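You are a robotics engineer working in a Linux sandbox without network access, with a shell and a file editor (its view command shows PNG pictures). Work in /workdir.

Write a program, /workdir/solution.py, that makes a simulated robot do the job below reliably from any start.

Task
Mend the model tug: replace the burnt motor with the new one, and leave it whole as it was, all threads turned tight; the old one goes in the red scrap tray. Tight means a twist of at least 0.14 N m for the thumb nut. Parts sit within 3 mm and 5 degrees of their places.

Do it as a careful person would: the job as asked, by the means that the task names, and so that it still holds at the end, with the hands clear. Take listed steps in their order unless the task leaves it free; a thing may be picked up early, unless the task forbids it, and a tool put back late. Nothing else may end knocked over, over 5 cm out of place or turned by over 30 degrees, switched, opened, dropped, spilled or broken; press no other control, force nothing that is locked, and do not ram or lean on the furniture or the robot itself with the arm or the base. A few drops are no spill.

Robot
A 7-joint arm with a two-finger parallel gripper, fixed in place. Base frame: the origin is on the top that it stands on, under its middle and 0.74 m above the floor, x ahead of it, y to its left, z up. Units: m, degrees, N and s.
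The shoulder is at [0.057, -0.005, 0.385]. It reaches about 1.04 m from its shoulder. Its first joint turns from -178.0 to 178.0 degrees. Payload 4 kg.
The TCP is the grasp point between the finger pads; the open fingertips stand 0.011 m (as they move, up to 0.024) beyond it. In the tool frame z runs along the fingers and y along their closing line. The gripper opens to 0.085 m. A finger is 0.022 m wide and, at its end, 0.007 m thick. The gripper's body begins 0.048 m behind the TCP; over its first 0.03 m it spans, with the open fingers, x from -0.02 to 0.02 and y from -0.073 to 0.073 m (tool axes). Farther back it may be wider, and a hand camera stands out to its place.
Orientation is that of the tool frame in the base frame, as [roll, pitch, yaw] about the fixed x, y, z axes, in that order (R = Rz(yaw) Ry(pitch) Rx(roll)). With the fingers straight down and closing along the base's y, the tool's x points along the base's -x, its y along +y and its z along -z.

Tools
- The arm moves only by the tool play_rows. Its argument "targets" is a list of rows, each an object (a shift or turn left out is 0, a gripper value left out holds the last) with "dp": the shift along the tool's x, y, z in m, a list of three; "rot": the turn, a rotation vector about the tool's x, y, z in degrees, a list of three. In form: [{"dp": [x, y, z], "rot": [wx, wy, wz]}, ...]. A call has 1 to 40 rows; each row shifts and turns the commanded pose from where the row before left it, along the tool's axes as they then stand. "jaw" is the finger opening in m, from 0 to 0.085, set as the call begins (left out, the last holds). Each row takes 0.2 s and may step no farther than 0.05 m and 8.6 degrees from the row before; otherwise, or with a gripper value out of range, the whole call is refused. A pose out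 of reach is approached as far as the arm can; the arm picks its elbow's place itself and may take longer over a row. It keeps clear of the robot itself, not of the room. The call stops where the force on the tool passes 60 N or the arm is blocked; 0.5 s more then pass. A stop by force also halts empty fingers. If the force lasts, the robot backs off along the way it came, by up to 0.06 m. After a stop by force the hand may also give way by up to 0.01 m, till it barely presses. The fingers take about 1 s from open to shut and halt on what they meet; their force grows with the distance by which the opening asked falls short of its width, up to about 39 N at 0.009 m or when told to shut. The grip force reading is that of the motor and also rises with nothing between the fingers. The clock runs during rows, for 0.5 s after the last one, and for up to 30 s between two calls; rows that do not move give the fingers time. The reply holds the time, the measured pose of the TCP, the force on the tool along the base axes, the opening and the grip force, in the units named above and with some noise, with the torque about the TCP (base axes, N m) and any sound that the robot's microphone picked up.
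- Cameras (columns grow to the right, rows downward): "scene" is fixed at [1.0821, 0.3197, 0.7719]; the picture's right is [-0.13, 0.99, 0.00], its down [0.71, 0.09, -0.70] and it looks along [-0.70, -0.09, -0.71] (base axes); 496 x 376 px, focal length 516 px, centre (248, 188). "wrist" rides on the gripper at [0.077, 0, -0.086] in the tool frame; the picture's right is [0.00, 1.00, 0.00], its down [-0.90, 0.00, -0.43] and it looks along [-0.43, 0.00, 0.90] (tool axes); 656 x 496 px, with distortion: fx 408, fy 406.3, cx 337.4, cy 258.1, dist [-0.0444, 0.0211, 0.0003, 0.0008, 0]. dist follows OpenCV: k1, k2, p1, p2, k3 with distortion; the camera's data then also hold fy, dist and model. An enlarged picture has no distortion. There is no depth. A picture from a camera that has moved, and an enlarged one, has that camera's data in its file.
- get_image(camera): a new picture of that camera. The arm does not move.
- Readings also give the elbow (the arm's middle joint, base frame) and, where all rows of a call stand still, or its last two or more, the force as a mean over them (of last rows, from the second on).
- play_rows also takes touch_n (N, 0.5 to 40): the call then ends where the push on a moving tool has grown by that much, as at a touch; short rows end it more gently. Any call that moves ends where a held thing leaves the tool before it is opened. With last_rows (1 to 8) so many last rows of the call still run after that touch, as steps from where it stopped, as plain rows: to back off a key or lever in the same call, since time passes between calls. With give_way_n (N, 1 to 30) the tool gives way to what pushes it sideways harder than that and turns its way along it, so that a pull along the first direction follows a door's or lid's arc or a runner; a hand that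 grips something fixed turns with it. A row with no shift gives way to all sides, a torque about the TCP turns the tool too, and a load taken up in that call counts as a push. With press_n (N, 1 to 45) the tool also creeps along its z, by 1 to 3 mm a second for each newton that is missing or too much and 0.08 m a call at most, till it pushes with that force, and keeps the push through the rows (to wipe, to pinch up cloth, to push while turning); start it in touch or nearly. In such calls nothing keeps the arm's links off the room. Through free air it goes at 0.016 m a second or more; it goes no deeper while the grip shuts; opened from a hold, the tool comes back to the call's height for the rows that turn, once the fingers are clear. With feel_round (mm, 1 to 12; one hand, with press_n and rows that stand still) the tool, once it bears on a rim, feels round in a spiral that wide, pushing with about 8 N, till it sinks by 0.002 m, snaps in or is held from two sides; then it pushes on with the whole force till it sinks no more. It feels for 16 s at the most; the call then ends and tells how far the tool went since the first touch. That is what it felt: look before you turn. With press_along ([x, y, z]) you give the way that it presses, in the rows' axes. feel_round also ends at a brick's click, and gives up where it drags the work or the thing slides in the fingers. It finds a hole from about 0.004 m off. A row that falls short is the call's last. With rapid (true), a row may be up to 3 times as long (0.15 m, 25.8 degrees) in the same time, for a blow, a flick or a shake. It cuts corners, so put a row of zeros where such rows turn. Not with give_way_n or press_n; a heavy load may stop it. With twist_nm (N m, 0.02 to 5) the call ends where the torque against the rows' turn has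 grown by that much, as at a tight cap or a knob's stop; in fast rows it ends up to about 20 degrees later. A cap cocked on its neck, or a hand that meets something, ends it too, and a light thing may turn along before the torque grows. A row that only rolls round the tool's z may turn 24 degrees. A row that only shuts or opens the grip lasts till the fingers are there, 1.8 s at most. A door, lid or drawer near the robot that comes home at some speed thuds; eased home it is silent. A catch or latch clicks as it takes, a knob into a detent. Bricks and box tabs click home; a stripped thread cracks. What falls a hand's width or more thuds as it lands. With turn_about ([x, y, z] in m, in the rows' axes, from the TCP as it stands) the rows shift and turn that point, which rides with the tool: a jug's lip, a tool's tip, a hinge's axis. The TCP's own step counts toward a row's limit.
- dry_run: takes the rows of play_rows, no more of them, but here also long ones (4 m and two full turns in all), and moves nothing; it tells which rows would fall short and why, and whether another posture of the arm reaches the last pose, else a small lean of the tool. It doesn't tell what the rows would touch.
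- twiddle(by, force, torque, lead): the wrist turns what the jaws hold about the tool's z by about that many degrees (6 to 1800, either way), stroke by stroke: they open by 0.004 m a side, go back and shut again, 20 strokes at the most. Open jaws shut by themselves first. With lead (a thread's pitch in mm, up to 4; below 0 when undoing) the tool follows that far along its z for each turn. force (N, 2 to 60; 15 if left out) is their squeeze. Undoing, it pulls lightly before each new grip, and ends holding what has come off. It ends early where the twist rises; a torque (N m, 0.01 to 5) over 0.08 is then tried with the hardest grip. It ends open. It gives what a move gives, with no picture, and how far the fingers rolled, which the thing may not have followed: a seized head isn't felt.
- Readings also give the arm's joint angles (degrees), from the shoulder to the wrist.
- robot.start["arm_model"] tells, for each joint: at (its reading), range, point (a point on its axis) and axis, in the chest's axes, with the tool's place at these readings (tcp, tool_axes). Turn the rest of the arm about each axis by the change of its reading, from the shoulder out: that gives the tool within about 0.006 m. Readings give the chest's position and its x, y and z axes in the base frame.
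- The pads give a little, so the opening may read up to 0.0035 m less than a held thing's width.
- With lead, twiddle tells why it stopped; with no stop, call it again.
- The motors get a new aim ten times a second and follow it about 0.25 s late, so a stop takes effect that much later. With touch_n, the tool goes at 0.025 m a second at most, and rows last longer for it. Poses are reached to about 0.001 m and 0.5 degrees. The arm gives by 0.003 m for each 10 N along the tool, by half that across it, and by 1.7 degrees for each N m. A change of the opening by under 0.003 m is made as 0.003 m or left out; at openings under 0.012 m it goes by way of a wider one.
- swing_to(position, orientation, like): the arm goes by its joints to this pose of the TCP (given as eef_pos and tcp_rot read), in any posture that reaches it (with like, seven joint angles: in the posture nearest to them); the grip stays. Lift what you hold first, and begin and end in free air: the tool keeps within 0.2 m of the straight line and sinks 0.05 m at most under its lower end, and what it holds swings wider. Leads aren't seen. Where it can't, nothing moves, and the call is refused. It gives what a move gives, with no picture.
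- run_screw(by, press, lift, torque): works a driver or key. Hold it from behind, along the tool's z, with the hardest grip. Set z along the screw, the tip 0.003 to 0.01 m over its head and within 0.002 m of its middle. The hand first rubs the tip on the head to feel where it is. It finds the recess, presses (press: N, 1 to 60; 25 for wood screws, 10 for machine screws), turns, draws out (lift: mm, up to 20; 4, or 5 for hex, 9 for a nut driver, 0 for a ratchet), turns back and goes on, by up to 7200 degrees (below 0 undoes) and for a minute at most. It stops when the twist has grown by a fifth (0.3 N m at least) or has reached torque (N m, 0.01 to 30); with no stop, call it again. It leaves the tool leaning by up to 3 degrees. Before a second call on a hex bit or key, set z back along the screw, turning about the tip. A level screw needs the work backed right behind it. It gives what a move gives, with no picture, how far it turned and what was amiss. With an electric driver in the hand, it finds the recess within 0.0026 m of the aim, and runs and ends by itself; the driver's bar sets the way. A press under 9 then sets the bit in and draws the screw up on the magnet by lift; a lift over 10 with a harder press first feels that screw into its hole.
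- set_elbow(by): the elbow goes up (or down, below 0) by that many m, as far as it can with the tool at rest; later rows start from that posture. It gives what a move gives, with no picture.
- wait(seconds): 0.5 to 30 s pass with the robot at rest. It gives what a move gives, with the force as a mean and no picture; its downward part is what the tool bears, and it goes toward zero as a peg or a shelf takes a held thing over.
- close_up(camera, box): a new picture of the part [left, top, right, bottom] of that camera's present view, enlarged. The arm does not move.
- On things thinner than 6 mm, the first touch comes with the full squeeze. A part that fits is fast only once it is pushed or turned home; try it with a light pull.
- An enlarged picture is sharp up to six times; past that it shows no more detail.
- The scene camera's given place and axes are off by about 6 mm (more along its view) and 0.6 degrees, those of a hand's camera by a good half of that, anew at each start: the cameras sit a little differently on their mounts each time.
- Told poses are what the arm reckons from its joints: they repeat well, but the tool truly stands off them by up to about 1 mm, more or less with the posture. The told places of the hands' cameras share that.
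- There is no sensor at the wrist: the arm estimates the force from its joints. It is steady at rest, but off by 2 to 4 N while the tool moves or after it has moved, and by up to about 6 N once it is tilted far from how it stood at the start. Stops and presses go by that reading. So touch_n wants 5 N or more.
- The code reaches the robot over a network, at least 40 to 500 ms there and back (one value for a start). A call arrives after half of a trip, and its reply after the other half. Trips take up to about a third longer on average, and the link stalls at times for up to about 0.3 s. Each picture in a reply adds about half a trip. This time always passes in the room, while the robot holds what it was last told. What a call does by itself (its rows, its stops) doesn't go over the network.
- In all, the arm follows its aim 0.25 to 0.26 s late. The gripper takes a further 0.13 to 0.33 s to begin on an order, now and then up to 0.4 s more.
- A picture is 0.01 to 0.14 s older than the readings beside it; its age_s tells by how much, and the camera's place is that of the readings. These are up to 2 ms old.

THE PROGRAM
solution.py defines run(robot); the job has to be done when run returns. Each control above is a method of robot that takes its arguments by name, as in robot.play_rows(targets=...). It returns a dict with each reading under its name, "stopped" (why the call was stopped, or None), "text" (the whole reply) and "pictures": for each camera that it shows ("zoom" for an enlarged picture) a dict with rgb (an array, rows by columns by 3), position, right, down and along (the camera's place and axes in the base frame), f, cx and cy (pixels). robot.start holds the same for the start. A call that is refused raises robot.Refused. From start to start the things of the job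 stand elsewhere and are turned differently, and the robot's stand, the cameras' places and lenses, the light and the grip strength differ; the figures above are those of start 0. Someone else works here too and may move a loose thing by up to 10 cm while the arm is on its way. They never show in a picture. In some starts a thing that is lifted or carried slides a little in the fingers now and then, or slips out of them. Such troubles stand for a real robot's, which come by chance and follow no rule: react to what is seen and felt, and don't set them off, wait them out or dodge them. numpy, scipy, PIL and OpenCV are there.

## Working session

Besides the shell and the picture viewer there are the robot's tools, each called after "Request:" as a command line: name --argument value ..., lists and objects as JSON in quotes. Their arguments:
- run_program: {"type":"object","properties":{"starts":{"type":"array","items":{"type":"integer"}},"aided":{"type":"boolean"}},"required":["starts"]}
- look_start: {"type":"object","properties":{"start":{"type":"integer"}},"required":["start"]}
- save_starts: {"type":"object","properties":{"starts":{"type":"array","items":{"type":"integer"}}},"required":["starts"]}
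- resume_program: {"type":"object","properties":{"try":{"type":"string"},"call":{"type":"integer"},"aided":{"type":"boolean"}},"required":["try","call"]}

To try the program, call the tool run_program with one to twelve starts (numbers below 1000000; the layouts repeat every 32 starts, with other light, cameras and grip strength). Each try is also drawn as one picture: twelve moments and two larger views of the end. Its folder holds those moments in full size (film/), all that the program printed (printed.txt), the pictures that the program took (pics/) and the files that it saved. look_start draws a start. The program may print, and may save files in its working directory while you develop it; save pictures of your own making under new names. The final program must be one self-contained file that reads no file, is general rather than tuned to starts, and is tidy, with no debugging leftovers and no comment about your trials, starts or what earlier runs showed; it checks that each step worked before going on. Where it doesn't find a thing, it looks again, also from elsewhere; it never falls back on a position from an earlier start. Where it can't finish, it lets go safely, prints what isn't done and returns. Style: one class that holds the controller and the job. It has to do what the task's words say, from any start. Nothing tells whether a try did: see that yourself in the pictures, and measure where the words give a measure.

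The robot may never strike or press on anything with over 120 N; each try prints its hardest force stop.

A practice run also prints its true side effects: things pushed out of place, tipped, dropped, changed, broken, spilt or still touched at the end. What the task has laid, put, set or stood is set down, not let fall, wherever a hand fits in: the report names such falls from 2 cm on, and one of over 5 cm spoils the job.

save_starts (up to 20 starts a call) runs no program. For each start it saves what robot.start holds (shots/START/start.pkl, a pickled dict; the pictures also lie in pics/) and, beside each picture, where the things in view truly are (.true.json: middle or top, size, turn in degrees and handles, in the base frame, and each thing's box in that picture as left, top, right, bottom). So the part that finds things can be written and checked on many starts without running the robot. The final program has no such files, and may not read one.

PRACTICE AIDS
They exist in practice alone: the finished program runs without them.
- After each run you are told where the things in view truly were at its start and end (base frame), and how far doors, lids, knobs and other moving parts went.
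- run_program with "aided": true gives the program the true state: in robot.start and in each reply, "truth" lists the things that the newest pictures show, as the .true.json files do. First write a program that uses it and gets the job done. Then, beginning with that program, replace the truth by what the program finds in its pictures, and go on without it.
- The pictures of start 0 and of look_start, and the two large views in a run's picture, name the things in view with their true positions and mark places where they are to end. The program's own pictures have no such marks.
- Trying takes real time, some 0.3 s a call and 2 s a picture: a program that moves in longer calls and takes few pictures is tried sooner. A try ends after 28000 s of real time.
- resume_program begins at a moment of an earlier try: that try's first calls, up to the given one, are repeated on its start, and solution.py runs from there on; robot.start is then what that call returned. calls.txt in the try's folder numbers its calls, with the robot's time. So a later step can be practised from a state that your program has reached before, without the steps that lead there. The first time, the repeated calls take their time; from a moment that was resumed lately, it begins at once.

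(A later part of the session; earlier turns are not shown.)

Request:
run_program --starts '[276,307,268,257,290,296,293,295]' --aided true

```text
start 276: the program ran to its end; ended at 33 s after 38 calls; force stops 0; side effects: none; picture: runs/046_start276/film.png
truly, at the start (base frame, m): new motor middle [0.002, 0.331, 0.02], turned -162.0 degrees; tug deckhouse middle [0.093, 0.51, 0.102], turned 90.0 degrees; tug wheelhouse middle [0.093, 0.544, 0.143], turned 90.0 degrees; yellow funnel middle [0.093, 0.48, 0.143], turned 90.0 degrees; tug tray top [0.043, 0.745, 0.014], turned 90.0 degrees; leaflet middle [-0.211, 0.585, 0.133], turned 84.0 degrees
truly, at the end (base frame, m): new motor middle [0.002, 0.331, 0.02], turned -162.0 degrees; tug deckhouse middle [0.093, 0.51, 0.102], turned 90.0 degrees; tug wheelhouse middle [0.093, 0.544, 0.143], turned 90.0 degrees; yellow funnel middle [0.093, 0.48, 0.143], turned 90.0 degrees; tug tray top [0.043, 0.745, 0.014], turned 90.0 degrees; leaflet middle [-0.211, 0.585, 0.133], turned 84.0 degrees; tug hull middle [0.093, 0.51, 0.062], turned 90.0 degrees; tug repair board middle [0.123, 0.51, 0.005], turned 90.0 degrees
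Traceback (most recent call last):
  File "solution.py", line 1921, in run
    try: (scenario(m) if 'scenario' in globals() else m.run())
          ~~~~~~~~^^^
  File "solution.py", line 1945, in scenario
    m.insist(m.survey,4); m.insist(lambda:m.move_deckhouse('aside'),4)
    ~~~~~~~~^^^^^^^^^^^^
  File "solution.py", line 1110, in insist
    raise RuntimeError("the same step failed too often")
RuntimeError: the same step failed too often
t 32.4 pics 4

start 307: the program ran to its end; ended at 20 s after 28 calls; force stops 0; side effects: pressed on leaflet shelf with the arm or base; picture: runs/046_start307/film.png
truly, at the start (base frame, m): new motor middle [0.051, 0.317, 0.02], turned -31.0 degrees; tug deckhouse middle [0.143, 0.51, 0.102], turned 90.0 degrees; tug wheelhouse middle [0.143, 0.544, 0.143], turned 90.0 degrees; yellow funnel middle [0.143, 0.48, 0.143], turned 90.0 degrees; tug tray top [0.093, 0.745, 0.014], turned 90.0 degrees; leaflet middle [-0.138, 0.48, 0.133], turned 91.0 degrees
truly, at the end (base frame, m): new motor middle [0.051, 0.317, 0.02], turned -31.0 degrees; tug deckhouse middle [0.143, 0.51, 0.102], turned 90.0 degrees; tug wheelhouse middle [0.143, 0.544, 0.143], turned 90.0 degrees; yellow funnel middle [0.143, 0.48, 0.143], turned 90.0 degrees; tug tray top [0.093, 0.745, 0.014], turned 90.0 degrees; leaflet middle [-0.138, 0.48, 0.133], turned 91.0 degrees; tug hull middle [0.143, 0.51, 0.062], turned 90.0 degrees
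Traceback (most recent call last):
  File "solution.py", line 1921, in run
    try: (scenario(m) if 'scenario' in globals() else m.run())
          ~~~~~~~~^^^
  File "solution.py", line 1945, in scenario
    m.insist(m.survey,4); m.insist(lambda:m.move_deckhouse('aside'),4)
    ~~~~~~~~^^^^^^^^^^^^
  File "solution.py", line 1110, in insist
    raise RuntimeError("the same step failed too often")
RuntimeError: the same step failed too often
t 19.9 pics 4

start 268: the program ran to its end; ended at 1479 s after 864 calls; force stops 0; side effects: none; picture: runs/046_start268/film.png
truly, at the start (base frame, m): new motor middle [0.273, -0.194, 0.02], turned -11.0 degrees; tug deckhouse middle [0.51, -0.143, 0.102], turned 0.0 degrees; tug wheelhouse middle [0.544, -0.143, 0.143], turned 0.0 degrees; yellow funnel middle [0.48, -0.143, 0.143], turned 0.0 degrees; tug tray top [0.745, -0.093, 0.014], turned 0.0 degrees; leaflet middle [0.473, 0.129, 0.133], turned 1.0 degrees; tug hull middle [0.51, -0.143, 0.062], turned 0.0 degrees; tug repair board middle [0.51, -0.173, 0.005], turned 0.0 degrees
truly, at the end (base frame, m): blue motor clamp middle [0.509, -0.141, 0.099], turned 0.0 degrees; tug deckhouse middle [0.51, -0.284, 0.04], turned -15.0 degrees; tug wheelhouse middle [0.543, -0.292, 0.081], turned -15.0 degrees; yellow funnel middle [0.481, -0.276, 0.081], turned -15.0 degrees; thumb nut middle [0.47, -0.155, 0.116], turned 113.0 degrees; thumb nut middle [0.549, -0.128, 0.116], turned 24.0 degrees; burnt motor middle [0.74, -0.093, 0.024], turned 0.0 degrees; tug tray top [0.745, -0.093, 0.014], turned 0.0 degrees; tug hull middle [0.509, -0.141, 0.062], turned 1.0 degrees; tug repair board middle [0.51, -0.173, 0.005], turned 0.0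 degrees; leaflet middle [0.473, 0.129, 0.133], turned 1.0 degrees; red scrap tray middle [0.745, -0.093, 0.021], turned 0.0 degrees
aft n>aside 238s; clamp>seat 116s; fore >aside 104s; aft n>aside 193s; aft n>seat 147s; t 1479.3 pics 147

start 257: the program ran to its end; ended at 665 s after 333 calls; force stops 0; side effects: none; picture: runs/046_start257/film.png
truly, at the start (base frame, m): new motor middle [0.319, -0.109, 0.02], turned -37.0 degrees; tug deckhouse middle [0.51, -0.143, 0.102], turned 0.0 degrees; tug wheelhouse middle [0.544, -0.143, 0.143], turned 0.0 degrees; yellow funnel middle [0.48, -0.143, 0.143], turned 0.0 degrees; tug tray top [0.745, -0.093, 0.014], turned 0.0 degrees; tug hull middle [0.51, -0.143, 0.062], turned 0.0 degrees; leaflet middle [0.545, 0.121, 0.133], turned 0.0 degrees; tug repair board middle [0.51, -0.173, 0.005], turned 0.0 degrees; red scrap tray middle [0.745, -0.093, 0.021], turned 0.0 degrees
truly, at the end (base frame, m): new motor middle [0.384, -0.101, 0.022], turned 109.0 degrees; blue motor clamp middle [0.32, -0.242, 0.014], turned -30.0 degrees; tug deckhouse middle [0.511, -0.284, 0.04], turned -15.0 degrees; tug wheelhouse middle [0.544, -0.293, 0.081], turned -15.0 degrees; yellow funnel middle [0.482, -0.276, 0.081], turned -15.0 degrees; thumb nut middle [0.426, -0.145, 0.079], turned -23.0 degrees; thumb nut middle [0.595, -0.144, 0.079], turned -172.0 degrees; burnt motor middle [0.742, -0.094, 0.024], turned 0.0 degrees; tug tray top [0.745, -0.094, 0.014], turned 0.0 degrees; tug hull middle [0.51, -0.146, 0.062], turned 1.0 degrees; tug repair board middle [0.51, -0.173, 0.005], turned 0.0 degrees; leaflet middle [0.545, 0.121, 0.133], turned 0.0 degrees
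aft n>aside 184s; clamp>aside 100s; FAIL new motor seat there is no way to move the new motor True
t 664.5 pics 59

start 290: the program ran to its end; ended at 503 s after 253 calls; force stops 0; side effects: none; picture: runs/046_start290/film.png
truly, at the start (base frame, m): new motor middle [0.155, -0.288, 0.02], turned 82.0 degrees; tug deckhouse middle [0.057, -0.51, 0.102], turned -90.0 degrees; tug wheelhouse middle [0.057, -0.544, 0.143], turned -90.0 degrees; yellow funnel middle [0.057, -0.48, 0.143], turned -90.0 degrees; tug tray top [0.107, -0.745, 0.014], turned -90.0 degrees; tug hull middle [0.057, -0.51, 0.062], turned -90.0 degrees; tug repair board middle [0.027, -0.51, 0.005], turned -90.0 degrees
truly, at the end (base frame, m): new motor middle [0.155, -0.288, 0.02], turned 82.0 degrees; blue motor clamp middle [-0.037, -0.492, 0.032], turned -104.0 degrees; tug deckhouse middle [-0.083, -0.512, 0.04], turned -105.0 degrees; tug wheelhouse middle [-0.091, -0.544, 0.081], turned -105.0 degrees; yellow funnel middle [-0.075, -0.483, 0.081], turned -105.0 degrees; thumb nut middle [0.055, -0.425, 0.079], turned 175.0 degrees; thumb nut middle [0.058, -0.596, 0.079], turned -73.0 degrees; burnt motor middle [0.057, -0.504, 0.085], turned -89.0 degrees; tug tray top [0.107, -0.745, 0.014], turned -90.0 degrees; tug hull middle [0.057, -0.51, 0.062], turned -90.0 degrees; tug repair board middle [0.027, -0.51, 0.005], turned -90.0 degrees; red scrap tray middle [0.107, -0.745, 0.021], turned -90.0 degrees; leaflet middle [0.329, -0.553, 0.133], turned -92.0 degrees
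fore >aside 175s; FAIL clamp aside there is no way to move the clamp True
t 502.8 pics 45

start 296: the program ran to its end; ended at 1537 s after 717 calls; force stops 0; side effects: none; picture: runs/046_start296/film.png
truly, at the start (base frame, m): new motor middle [0.046, -0.235, 0.02], turned -44.0 degrees; tug deckhouse middle [0.295, -0.426, 0.102], turned -45.0 degrees; tug wheelhouse middle [0.319, -0.45, 0.143], turned -45.0 degrees; yellow funnel middle [0.274, -0.405, 0.143], turned -45.0 degrees; tug tray top [0.496, -0.557, 0.014], turned -45.0 degrees; leaflet middle [0.527, -0.277, 0.133], turned -41.0 degrees; tug hull middle [0.295, -0.426, 0.062], turned -45.0 degrees; tug repair board middle [0.274, -0.448, 0.005], turned -45.0 degrees
truly, at the end (base frame, m): new motor middle [0.386, -0.292, 0.013], turned -44.0 degrees; blue motor clamp middle [0.122, -0.386, 0.014], turned -67.0 degrees; tug deckhouse middle [0.197, -0.526, 0.04], turned -60.0 degrees; tug wheelhouse middle [0.214, -0.556, 0.081], turned -60.0 degrees; yellow funnel middle [0.182, -0.5, 0.081], turned -60.0 degrees; thumb nut middle [0.232, -0.367, 0.079], turned 13.0 degrees; thumb nut middle [0.355, -0.487, 0.079], turned -77.0 degrees; burnt motor middle [0.493, -0.554, 0.024], turned -45.0 degrees; tug tray top [0.496, -0.557, 0.014], turned -45.0 degrees; leaflet middle [0.528, -0.276, 0.133], turned -41.0 degrees; tug hull middle [0.294, -0.427, 0.062], turned -45.0 degrees; tug repair board middle [0.274, -0.447, 0.005], turned -45.0 degrees; red scrap tray middle [0.496, -0.557, 0.021], turned -45.0 degrees
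new m>seat 446s; aft n>seat 78s; aft n>aside 97s; clamp>aside 46s; FAIL new motor aside there is no way to move the new motor True
t 1537.1 pics 132

start 293: the program ran to its end; ended at 1225 s after 649 calls; force stops 0; side effects: none; picture: runs/046_start293/film.png
truly, at the start (base frame, m): new motor middle [0.278, -0.115, 0.02], turned 117.0 degrees; tug deckhouse middle [0.51, -0.043, 0.102], turned 0.0 degrees; tug wheelhouse middle [0.544, -0.043, 0.143], turned 0.0 degrees; yellow funnel middle [0.48, -0.043, 0.143], turned 0.0 degrees; tug tray top [0.745, 0.007, 0.014], turned 0.0 degrees; leaflet middle [0.508, 0.251, 0.133], turned 1.0 degrees; tug hull middle [0.51, -0.043, 0.062], turned 0.0 degrees; tug repair board middle [0.51, -0.073, 0.005], turned 0.0 degrees; red scrap tray middle [0.745, 0.007, 0.021], turned 0.0 degrees
truly, at the end (base frame, m): new motor middle [0.505, -0.045, 0.087], turned 1.0 degrees; blue motor clamp middle [0.591, 0.077, 0.014], turned 0.0 degrees; tug deckhouse middle [0.51, -0.183, 0.04], turned -15.0 degrees; tug wheelhouse middle [0.543, -0.191, 0.081], turned -15.0 degrees; yellow funnel middle [0.481, -0.175, 0.081], turned -15.0 degrees; thumb nut middle [0.426, -0.047, 0.079], turned 110.0 degrees; thumb nut middle [0.586, -0.041, 0.079], turned 50.0 degrees; burnt motor middle [0.741, 0.008, 0.024], turned 0.0 degrees; tug tray top [0.745, 0.007, 0.014], turned 0.0 degrees; tug hull middle [0.51, -0.045, 0.062], turned 1.0 degrees; tug repair board middle [0.51, -0.073, 0.005], turned 0.0 degrees; leaflet middle [0.508, 0.251, 0.133], turned 1.0 degrees; red scrap tray middle [0.745, 0.007, 0.021], turned 0.0 degrees
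fore >aside 178s; aft n>aside 194s; clamp>aside 44s; new m>seat 104s; clamp>seat 180s; fore >aside 52s; aft n>aside 62s; FAIL new motor aside there is no way to move the new motor True
t 1224.9 pics 113

start 295: the program ran to its end; ended at 1524 s after 548 calls; force stops 0; side effects: tug bridge on the floor; tug funnel on the floor; picture: runs/046_start295/film.png
truly, at the start (base frame, m): new motor middle [0.285, 0.375, 0.02], turned 41.0 degrees; tug deckhouse middle [0.391, 0.33, 0.102], turned 45.0 degrees; tug wheelhouse middle [0.415, 0.354, 0.143], turned 45.0 degrees; yellow funnel middle [0.37, 0.309, 0.143], turned 45.0 degrees; tug tray top [0.522, 0.532, 0.014], turned 45.0 degrees; tug hull middle [0.391, 0.33, 0.062], turned 45.0 degrees; tug repair board middle [0.412, 0.309, 0.005], turned 45.0 degrees
truly, at the end (base frame, m): new motor middle [0.285, 0.375, 0.02], turned 41.0 degrees; blue motor clamp middle [0.391, 0.33, 0.099], turned 45.0 degrees; tug deckhouse middle [0.456, 0.235, 0.039], turned 38.0 degrees; thumb nut middle [0.372, 0.293, 0.11], turned 45.0 degrees; thumb nut middle [0.41, 0.368, 0.11], turned 45.0 degrees; tug tray top [0.522, 0.532, 0.014], turned 45.0 degrees; blue tray middle [-0.199, -0.133, 0.013], turned 45.0 degrees; leaflet middle [0.187, 0.542, 0.133], turned 41.0 degrees
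Traceback (most recent call last):
  File "solution.py", line 1182, in bring
    self.find_missing()
    ~~~~~~~~~~~~~~~~~^^
  File "solution.py", line 1655, in find_missing
    self.locate(next(iter(self.missing)))
    ~~~~~~~~~~~^^^^^^^^^^^^^^^^^^^^^^^^^^
  File "solution.py", line 1869, in g
    try: r = f(*a, **k); _S['in'] = False
             ~^^^^^^^^^
  File "solution.py", line 1682, in locate
    raise RuntimeError(f"the {name} is nowhere to be seen")
RuntimeError: the wheelhouse is nowhere to be seen
t 1523.5 pics 117
```

```bash
cd /workdir && ls && wc -l src/* && cat tools/build.sh && ls runs | tail -20
```

```text
dev
pics
runs
shots
solution.py
src
src_034
src_041
src_045
start0
tools
view
  253 src/a_geometry.py
  153 src/b_models.py
  276 src/c_vision.py
  198 src/d_things.py
  160 src/e_planning.py
  802 src/f_robot.py
 1842 total
#!/bin/sh
# build.sh [dev [scenario.py]]
cd /workdir && cat src/[a-f]_*.py > solution.py
if [ "$1" = dev ]; then cat dev/debug.py $2 >> solution.py; fi
python -m py_compile solution.py && rm -rf __pycache__
041_start271
041_start272
041_start276
041_start278
041_start279
041_start280
041_start281
041_start284
041_start287
042_start257
043_start257
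044_start257
046_start257
046_start268
046_start276
046_start290
046_start293
046_start295
046_start296
046_start307
```

```bash
cd /workdir && cat src/f_robot.py | sed -n 1,420p
```

```text
# ---------------------------------------------------------------- the robot and its job

RETREAT = 0.07
PITCH = 1.0 * MM
THREAD = 6.0 * MM
STROKE = 315
NUT_WIDTH, NUT_OPENING = 21 * MM, 33 * MM
# Heights over its seat (mm) at which a part is lined up; the last is just clear of what it goes onto.
STATIONS = {"deckhouse": (60, 13), "wheelhouse": (22, 12), "funnel": (23, 13), "clamp": (32, 22),
            "new motor": (25, 15), "fore nut": (18, 8), "aft nut": (18, 8)}
# Half the length, half the width and the range of heights of the room on top of a thing.
DECKS = {"hull": (0.14, 0.05, 0.06, 0.2), "deckhouse": (0.064, 0.029, 0.025, 0.055)}
DECK_BERTHS = {"fore nut": pose(0.086, 0, 0.079), "aft nut": pose(-0.086, 0, 0.079)}


class TugMender:
    """Keeps track of where every thing is, moves the arm and does the job.

    InterruptedError tells of a mishap after which a step is tried again;
    any other error ends the job.
    """

    def __init__(self, robot):
        self.robot = robot
        self.world = {}
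        self.missing = {}
        self.held, self.load, self.width = None, {}, 0.0
        self.mount, self.board = np.eye(4), None
        self.bare = np.zeros(CELLS.shape[:2], bool)
        self.fixtures, self.keep_out = [(ROBOT_STAND, np.eye(4))], []
        self.shunned, self.cramped = [], False
        self.note(robot.start)
        self.aim = self.tool

    # ------------------------------------------------------------ the job

    def run(self):
        steps = [("find the tug, the tray and the new motor", self.survey),
                 ("take the deckhouse off", lambda: self.move_deckhouse("aside")),
                 ("take the fore nut off", lambda: self.bring("fore nut", "aside")),
                 ("take the aft nut off", lambda: self.bring("aft nut", "aside")),
                 ("take the clamp off", lambda: self.bring("clamp", "aside")),
                 ("lay the burnt motor in the tray", lambda: self.bring("burnt motor", "tray")),
                 ("put the new motor in", lambda: self.bring("new motor", "seat")),
                 ("put the clamp back", lambda: self.bring("clamp", "seat")),
                 ("screw the fore nut on", lambda: self.screw_on("fore nut")),
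                 ("screw the aft nut on", lambda: self.screw_on("aft nut")),
                 ("tighten the nuts", self.tighten_nuts),
                 ("put the deckhouse back", lambda: self.move_deckhouse("seat"))]
        for index, (_, step) in enumerate(steps):
            try:
                self.insist(step, 4)
            except Exception as reason:
                print(f"Stopped: {reason}. Not done:", "; ".join(words for words, _ in steps[index:]))
                break
        else:
            print("The tug is mended.")
        self.stand_clear()

    def insist(self, step, times):
        """Tries a step till it passes without a mishap."""
        for _ in range(times):
            try:
                self.find_missing()
                return step()
            except InterruptedError as mishap:
                print(f"Trying again: {mishap}.")
        raise RuntimeError("the same step failed too often")

    def survey(self):
        """Finds the tug, sets the hand camera right by it and finds the tray and the new motor."""
        scene, tug = self.spot_tug()
        self.board = tug
        self.world = {"hull": tug}
        for name, (parent, seat) in SEATS.items():
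            if name != "new motor":
                self.world[name] = self.world[parent] @ seat
        self.unwind()
        self.travel(tug @ pose(z=0.32, roll=180), 0.085)
        views = [self.look()]
        score, closer = find_tug(views[0], tug)
        if score < 0.4:
            raise InterruptedError("the tug is not where it seemed to be")
        for yaw in (-80, 80, 0):
            self.travel(closer @ pose(z=0.215, roll=180, yaw=yaw))
            views.append(self.look())
        mount, exact, misfit = calibrate(views, closer)
        if misfit > 1.2:
            raise InterruptedError("the views of the tug don't agree")
        self.mount, self.board = mount, exact
        self.relocate("hull", exact)
        self.fixtures += [(BOARD, exact), (TABLE, exact)]
        self.keep_out = [(LEAFLET, exact)]
        self.bare = np.any([mat_in_view(view, carry(exact, CELLS)) for view in views], 0)
        scene.at = exact @ inverse(tug) @ scene.at
        for name in ("tray", "new motor"):
            at = best(guess for view in (scene, views[0]) for guess in self.sightings([view], name, (BOARD, exact)))[1]
            self.missing[name] = (exact if at is None else at, {})

    def spot_tug(self):
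        """A view from afar and the tug's pose in it; the arm swings aside to give other views."""
        for swing in (0, 50, -100, 150, -200):
            if swing:
                self.travel(shifted(pose(yaw=swing) @ shifted(self.aim, -SHOULDER), SHOULDER))
            for camera in ("scene", "wrist"):
                view = self.look(camera)
                score, tug = find_tug(view)
                if score > 0.6:
                    return view, tug
        raise RuntimeError("the tug is nowhere to be seen")

    def move_deckhouse(self, where):
        self.bring("deckhouse", where)
        for name in ("wheelhouse", "funnel"):
            self.bring(name, "seat")

    def stand_clear(self):
        """Sets down what is held and lifts the open hand away."""
        try:
            if self.held:
                self.put(self.held, *self.plan(self.held, None)[1:])
        except Exception as mishap:
            print(f"Setting down on the spot: {mishap}.")
        try:
            if self.held:
                self.lower(at_height(self.aim, MAT_TOP), (8,))
                self.let_go(self.width + 0.012)
            self.move([at_height(self.aim, max(0.26, self.aim[2, 3]))])
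        except (InterruptedError, self.robot.Refused) as mishap:
            print(f"The hand may not be clear: {mishap}.")

    # ------------------------------------------------------------ bringing things to their places

    def bring(self, name, where):
        """Gets a thing to its seat, into the tray or aside, by way of other grips where need be."""
        failures = 0
        for _ in range(14):
            try:
                if not self.held:
                    self.find_missing()
                    if self.is_at(name, where):
                        return
                    if self.on_stud(name):
                        self.unscrew(name)
                stuck = self.held and (self.missing or failures > 1)
                move = self.plan(name, None if stuck else where)
                if not move:
                    self.drag(name)
                    continue
                if not self.held:
                    self.pick(name, move[0])
                self.put(name, *move[1:])
                if stuck:
                    self.lose(name)
                failures = 0
            except InterruptedError as mishap:
                failures = failures + 1 if self.held else 0
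                print(f"Trying again: {mishap}.")
        raise RuntimeError(f"the {name} would not go to its place")

    def is_at(self, name, where):
        at = self.world[name]
        if where == "tray":
            inside = carry(inverse(self.world["tray"]) @ at, PARTS[name].form.outer)
            return (abs(inside[:, :2]) < (0.058, 0.043)).all() and inside[:, 2].min() < TRAY_FLOOR + 0.004
        if where == "aside":
            berthed = name in DECK_BERTHS and distance(at, self.world["hull"] @ DECK_BERTHS[name]) < 0.012
            return tipped(name, at) < 3 and (berthed or height_range(name, at)[0] < MAT_TOP + 0.002)
        if name in STUDS:
            return self.on_stud(name)
        off, angle = mismatch(name, at, self.seat_of(name))
        return off < 2.2 * MM and angle < 3.5

    def on_stud(self, name):
        if name not in STUDS:
            return False
        at = inverse(self.seat_of(name)) @ self.world[name]
        return np.linalg.norm(at[:2, 3]) < 3 * MM and abs(at[2, 3] - THREAD / 2) < THREAD and lean(at) < 15

    def seat_of(self, name):
        parent, seat = SEATS[name]
        return self.world[parent] @ seat

    def places(self, name, at, where):
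        """Where a thing may be put from a pose: (cost, the thing that it is put on or None, pose on that)."""
        thing = PARTS[name]
        ways = [turn @ rest for rest in thing.rests if round(lean(rest)) % 90 == 0 for turn in ROUND]
        if where == "seat":
            parent, seat = SEATS[name]
            return [(0, parent, raised(seat, THREAD * (name in STUDS)) @ twin) for twin in thing.twins]
        if where == "tray":
            return [(abs(x) + tipped(name, way) / 2, "tray", resting(thing.form, pose(x * MM) @ way, TRAY_FLOOR))
                    for way in ways for x in (0, -15, 15) if abs(way[2, 0]) < 0.5]
        if where == "aside" and name in DECK_BERTHS and at[2, 3] > DECK_TOP:
            return [(0, "hull", DECK_BERTHS[name] @ twin) for twin in thing.twins]
        steepest = {"aside": 1, "more upright": tipped(name, at) - 40, "mat": 181}[where]
        ways = [way for way in ways if tipped(name, way) < steepest]
        spots = free_spots(name, at, ways, self.obstacles(name), self.board, self.bare)
        return [(cost, None, spot) for cost, spot in spots]

    def plan(self, name, where):
        """The easiest move that the arm can make: (grip, the thing to put it on, pose on that), or None.

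        It leads to the goal, or else to a spot on the mat with a way on; what is held may go to any spot.
        """
        self.unwind()
        for goals in [(where, None), ("mat", where)] * bool(where) + [("mat", None)] * bool(self.held):
            move = self.easiest_move(name, self.things()[name], self.held and self.grip(), *goals, ask_arm=True)
            if move:
                return move
        if self.held:
            raise RuntimeError(f"there is no room to set the {name} down")
        return None

    def easiest_move(self, name, at, hold, where, then=None, ask_arm=False):
        """The easiest move for which the hand has room, from a pose and any grip or a given hold, or None.

        If a later goal is named, the thing has to get on to that from its place, or at least be set more upright.
        """
        places = self.places(name, at, where)
        grips = [hold] if hold else grips_for(name, at) if places else []
        if not (places and grips):
            return None
        poses = np.array([self.placed(parent, place) for _, parent, place in places])
        starts = np.array([at @ grip.at for grip in grips])
        ends = poses[:, None] @ np.array([inverse(grip.twin) @ grip.at for grip in grips])
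        rolls = self.roll_now() if hold else last_joint(starts)
        costs, drops = placing_costs(name, poses, grips, ends, rolls, where == "seat")
        costs += np.add.outer([cost for cost, *_ in places], [grip.cost for grip in grips])
        costs += 0 if hold else strain(starts, 66) + self.aversion(starts)
        can_pick = cache(lambda index: hold or self.access(name, at, grips[index], slanting=True))
        can_stay = cache(lambda goal: where == "seat" or self.fits(name, poses[goal]))
        leads_on = cache(lambda goal: not then or any(self.easiest_move(name, poses[goal], None, later)
                                                      for later in (then, "more upright")))
        left, dead_ends, refusals = np.isfinite(costs), np.zeros(len(poses), bool), 0
        pairs = (divmod(flat, len(grips)) for flat in np.argsort(costs, None)[:left.sum()])
        for goal, index in islice(((goal, index) for goal, index in pairs
                                   if left[goal, index] and can_pick(index) and can_stay(goal)), 2000):
            grip, (_, parent, place) = grips[index], places[goal]
            if refusals > 25 or not self.access(name, poses[goal] @ inverse(grip.twin), grip, drops[goal, index]):
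                continue
            if not leads_on(goal):
                dead_ends[goal], same_face = True, poses[:, 2, :3] @ poses[goal, 2, :3] > 0.9
                left[dead_ends | same_face & (dead_ends[same_face].sum() >= 40)] = False
            elif not ask_arm or self.reaches([starts[index]] * (not hold) + [ends[goal, index]]):
                return grip, parent, place @ inverse(grip.twin)
            else:
                end_too_far = hold or self.reaches([starts[index]])
                left &= ~(alike(ends, ends[goal, index]) if end_too_far else alike(starts, starts[index]))
                refusals += 1
        return None

    def grip(self):
        return SimpleNamespace(at=inverse(self.load[self.held]), twin=np.eye(4), width=self.width, cost=0.0)

    def placed(self, parent, place):
        return self.world[parent] @ place if parent else place

    def aversion(self, tools):
        """Extra cost of grips like those that have failed."""
        failures = sum(alike(tools, other) for other in self.shunned)
        return np.where(failures < 3, 15 * failures, np.inf)

    def access(self, name, at, grip, drop=0.0, slanting=False):
        """How the hand gets to a thing at a pose and away: (its opening, the way out), or None.

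        The way out is straight up or else, if it may be slanting, back along the fingers or flatter still.
        """
        others = self.obstacles(name)
        things = others | {other: at @ place for other, place in self.group(name).items()}
        tool = raised(at @ grip.at, drop)
        if not self.has_room([(hand_shapes(round(grip.width / MM))[1], tool)], others, MM):
            return None
        for way in [UP] + [-tool[:3, 2], unit(-tool[:3, 2] * (1, 1, 0.3))] * slanting:
            shifts = [way * share * RETREAT for share in (0, 0.15, 0.35, 0.65, 1)]
            shifts += [shifts[-1] + UP * height for height in (0.04, 0.08) if way is not UP]
            load = [(PARTS[name].form, shifted(at, shift)) for shift in shifts[2:]]
            if at[2, 3] > DECK_TOP or self.has_room(load, others, 2 * MM, wary=False):
                for opening in np.minimum(grip.width + np.array([0.016, 0.008]), 0.085):
                    hand = hand_shapes(round(opening / MM))[1]
                    if self.has_room([(hand, shifted(tool, shift)) for shift in shifts], things, MM):
                        return opening, way
        return None

    def fits(self, name, at):
        return self.has_room([(PARTS[name].form, raised(at, 3 * MM))], self.obstacles(name), 2 * MM, wary=False)

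    def obstacles(self, name):
        """All that is in the way of a thing; what is missing may still be where it was."""
        things = self.world | {other: last @ place for last, group in self.missing.values()
                               for other, place in group.items()}
        return {other: at for other, at in things.items() if other not in self.group(name)}

    def has_room(self, shapes, things, margin, wary=True):
        obstacles = [(PARTS[name].form, at) for name, at in things.items()] + self.fixtures + self.keep_out * wary
        return all(gap(*placed, *obstacle, margin) >= margin for placed in shapes for obstacle in obstacles)

    def reaches(self, tools):
        """Asks the arm whether it gets to some poses in turn, each from above."""
        path, joint = [self.aim], self.joint
        for tool in tools:
            path += between(path[-1], raised(tool, 0.08), joint, 6) + [tool, raised(tool, 0.08)]
            joint = last_joint(tool)
        try:
            return "would fall short" not in self.robot.dry_run(targets=rows_along(self.aim, path[1:], 1.0, 170))
        except self.robot.Refused:
            return False

    def pick(self, name, grip):
        """Grips a thing and draws it out of where it sits."""
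        planned = self.world[name] @ grip.at
        opening, way = self.access(name, self.world[name], grip, slanting=True)
        hover = way * (self.headroom(name, planned, grip.width) if way is UP else RETREAT)
        self.shunned.append(planned)
        self.travel(shifted(planned, hover), opening)
        view = self.look()
        if name in self.riders("hull"):
            self.follow("hull", view)
        self.follow(name, view)
        tool = self.world[name] @ grip.at
        if distance(tool, planned) > 4 * MM or turn_between(tool, planned) > 6:
            raise InterruptedError(f"the {name} has moved")
        self.align(shifted(tool, hover))
        if self.lower(tool, (10, 10), way=way) > 1.5 * MM:
            self.move([shifted(tool, hover)])
            self.lose(name)
            raise InterruptedError(f"the fingers met something beside the {name}")
        self.align(tool)
        self.set_jaw(0.0)
        if abs(self.opening - grip.width) > 2.5 * MM:
            self.set_jaw(opening)
            self.move([shifted(tool, hover)])
            self.lose(name)
            raise InterruptedError(f"the fingers did not close on the {name}")
        score, at = track(self.look(), name, self.world[name], self.world)
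        if score > SURE:
            self.relocate(name, at)
        self.take_up(name)
        if self.lift(UP * 0.015 if way is UP else hover, 3 * MM, 14):
            self.lower(tool, (14,), way=way)
            self.let_go(opening)
            self.move([shifted(tool, hover)])
            raise InterruptedError(f"the {name} does not come up")
        self.shunned.pop()

    def put(self, name, parent, place):
        """Lines the held thing up, sets it down by feel, lets go and sees where it stands."""
        seated = parent == SEATS[name][0] and distance(place, SEATS[name][1]) < 0.01
        stations = np.multiply(STATIONS[name] if seated else (25,), MM)

        def tool(height):
            return raised(self.placed(parent, place), height) @ inverse(self.load[name])

        self.travel(tool(stations[0]))
        for height in stations:
            if self.lower(tool(height), (8, 8)) > 2 * MM:
                raise InterruptedError(f"the {name} met something on its way in")
            view = self.look()
            if parent and in_sight(view, parent, self.things()) > 0.2:
                self.follow(parent, view)
            if not self.follow_load(view) and seated:
                raise InterruptedError(f"the {name} can't be made out between the fingers")
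            self.align(tool(height), 3 if seated else 1)
        floor = height_range(name, self.placed(parent, place))[0]
        drop = max(0.0, floor - lowest_tip(tool(0), self.width))
        short = self.lower(tool(drop), (8, 20) if seated else (7, 7), 0.004)
        if short > (1.8 if seated else 5) * MM:
            self.bare &= np.linalg.norm(carry(self.board, CELLS) - tool(0)[:3, 3], axis=-1) > 0.05
            raise InterruptedError(f"the {name} stops {short / MM:.0f} mm short of its place")
        access = self.access(name, self.placed(parent, place), self.grip(), drop + MM)
        self.let_go(access[0] if access else self.width + 0.008)
        self.relocate(name, self.placed(parent, place))
        self.move([raised(self.aim, self.headroom(name, self.aim, self.width))])
        view = self.look()
        if parent:
            self.follow(parent, view)
        for other in self.group(name):
            self.follow(other, view)
        if not (parent or self.riders(name)):
            self.relocate(name, right_way_round([view], name, self.world[name], self.world))

    def drag(self, name):
        """Draws a thing that can't be gripped into the open, under the shut fingertips."""
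        tool, shift = self.plan_drag(name)
        self.travel(raised(tool, RETREAT), 0.0)
        self.relocate(name, shifted(self.world[name], shift))
        self.lose(name)
        if self.lower(tool, (8, 8), 0.004) < 3 * MM:
            self.move([raised(self.aim, -3 * MM)])
            self.move([shifted(self.aim, shift)], 0.004)
        self.move([raised(self.aim, RETREAT)])

    def plan_drag(self, name):
        """Where to press on a thing, and the shift along its level that gives it the most room."""
        form, at, others = PARTS[name].form, self.world[name], self.obstacles(name)
        shapes = [(PARTS[other].form, place) for other, place in others.items()] + self.fixtures + self.keep_out
        level = height_range(name, at)[0] - MM

        def room(shift):
            return min(gap(form, shifted(at, shift + UP * 0.05), *placed, 0.04) for placed in shapes)

        shifts = [length * pose(yaw=yaw)[:3, 0] for length, yaw in product((0.035, 0.07), range(0, 360, 20))]
        shifts = [shift for shift in shifts if room(shift) > room(0)
                  and borne(others, name, at[:3, 3] + shift, level, MM)
                  and all(self.fits(name, shifted(at, shift * share)) for share in (0.25, 0.5, 0.75, 1))]
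        shifts.sort(key=lambda shift: 0.2 * abs(carry(inverse(self.board), at[:3, 3] + shift)[1]) - room(shift))
        for shift, tool in product(shifts[:6], presses_for(name, at)):
            path = [shifted(tool, shift * k / 4 + UP * rise) for k in range(5) for rise in (0, 0.03, RETREAT)]
            if self.has_room([(hand_shapes(0)[1], each) for each in path], others, 2 * MM) and self.reaches([tool]):
                return tool, shift
        raise RuntimeError(f"there is no way to move the {name}")

    def headroom(self, name, tool, width):
        """How far a tool has to rise for its fingers to be well above a thing."""
        top = max(height_range(other, self.world[other])[1] for other in self.group(name))
        return max(0.035, top + 0.015 - lowest_tip(tool, width))

    def take_up(self, name):
```

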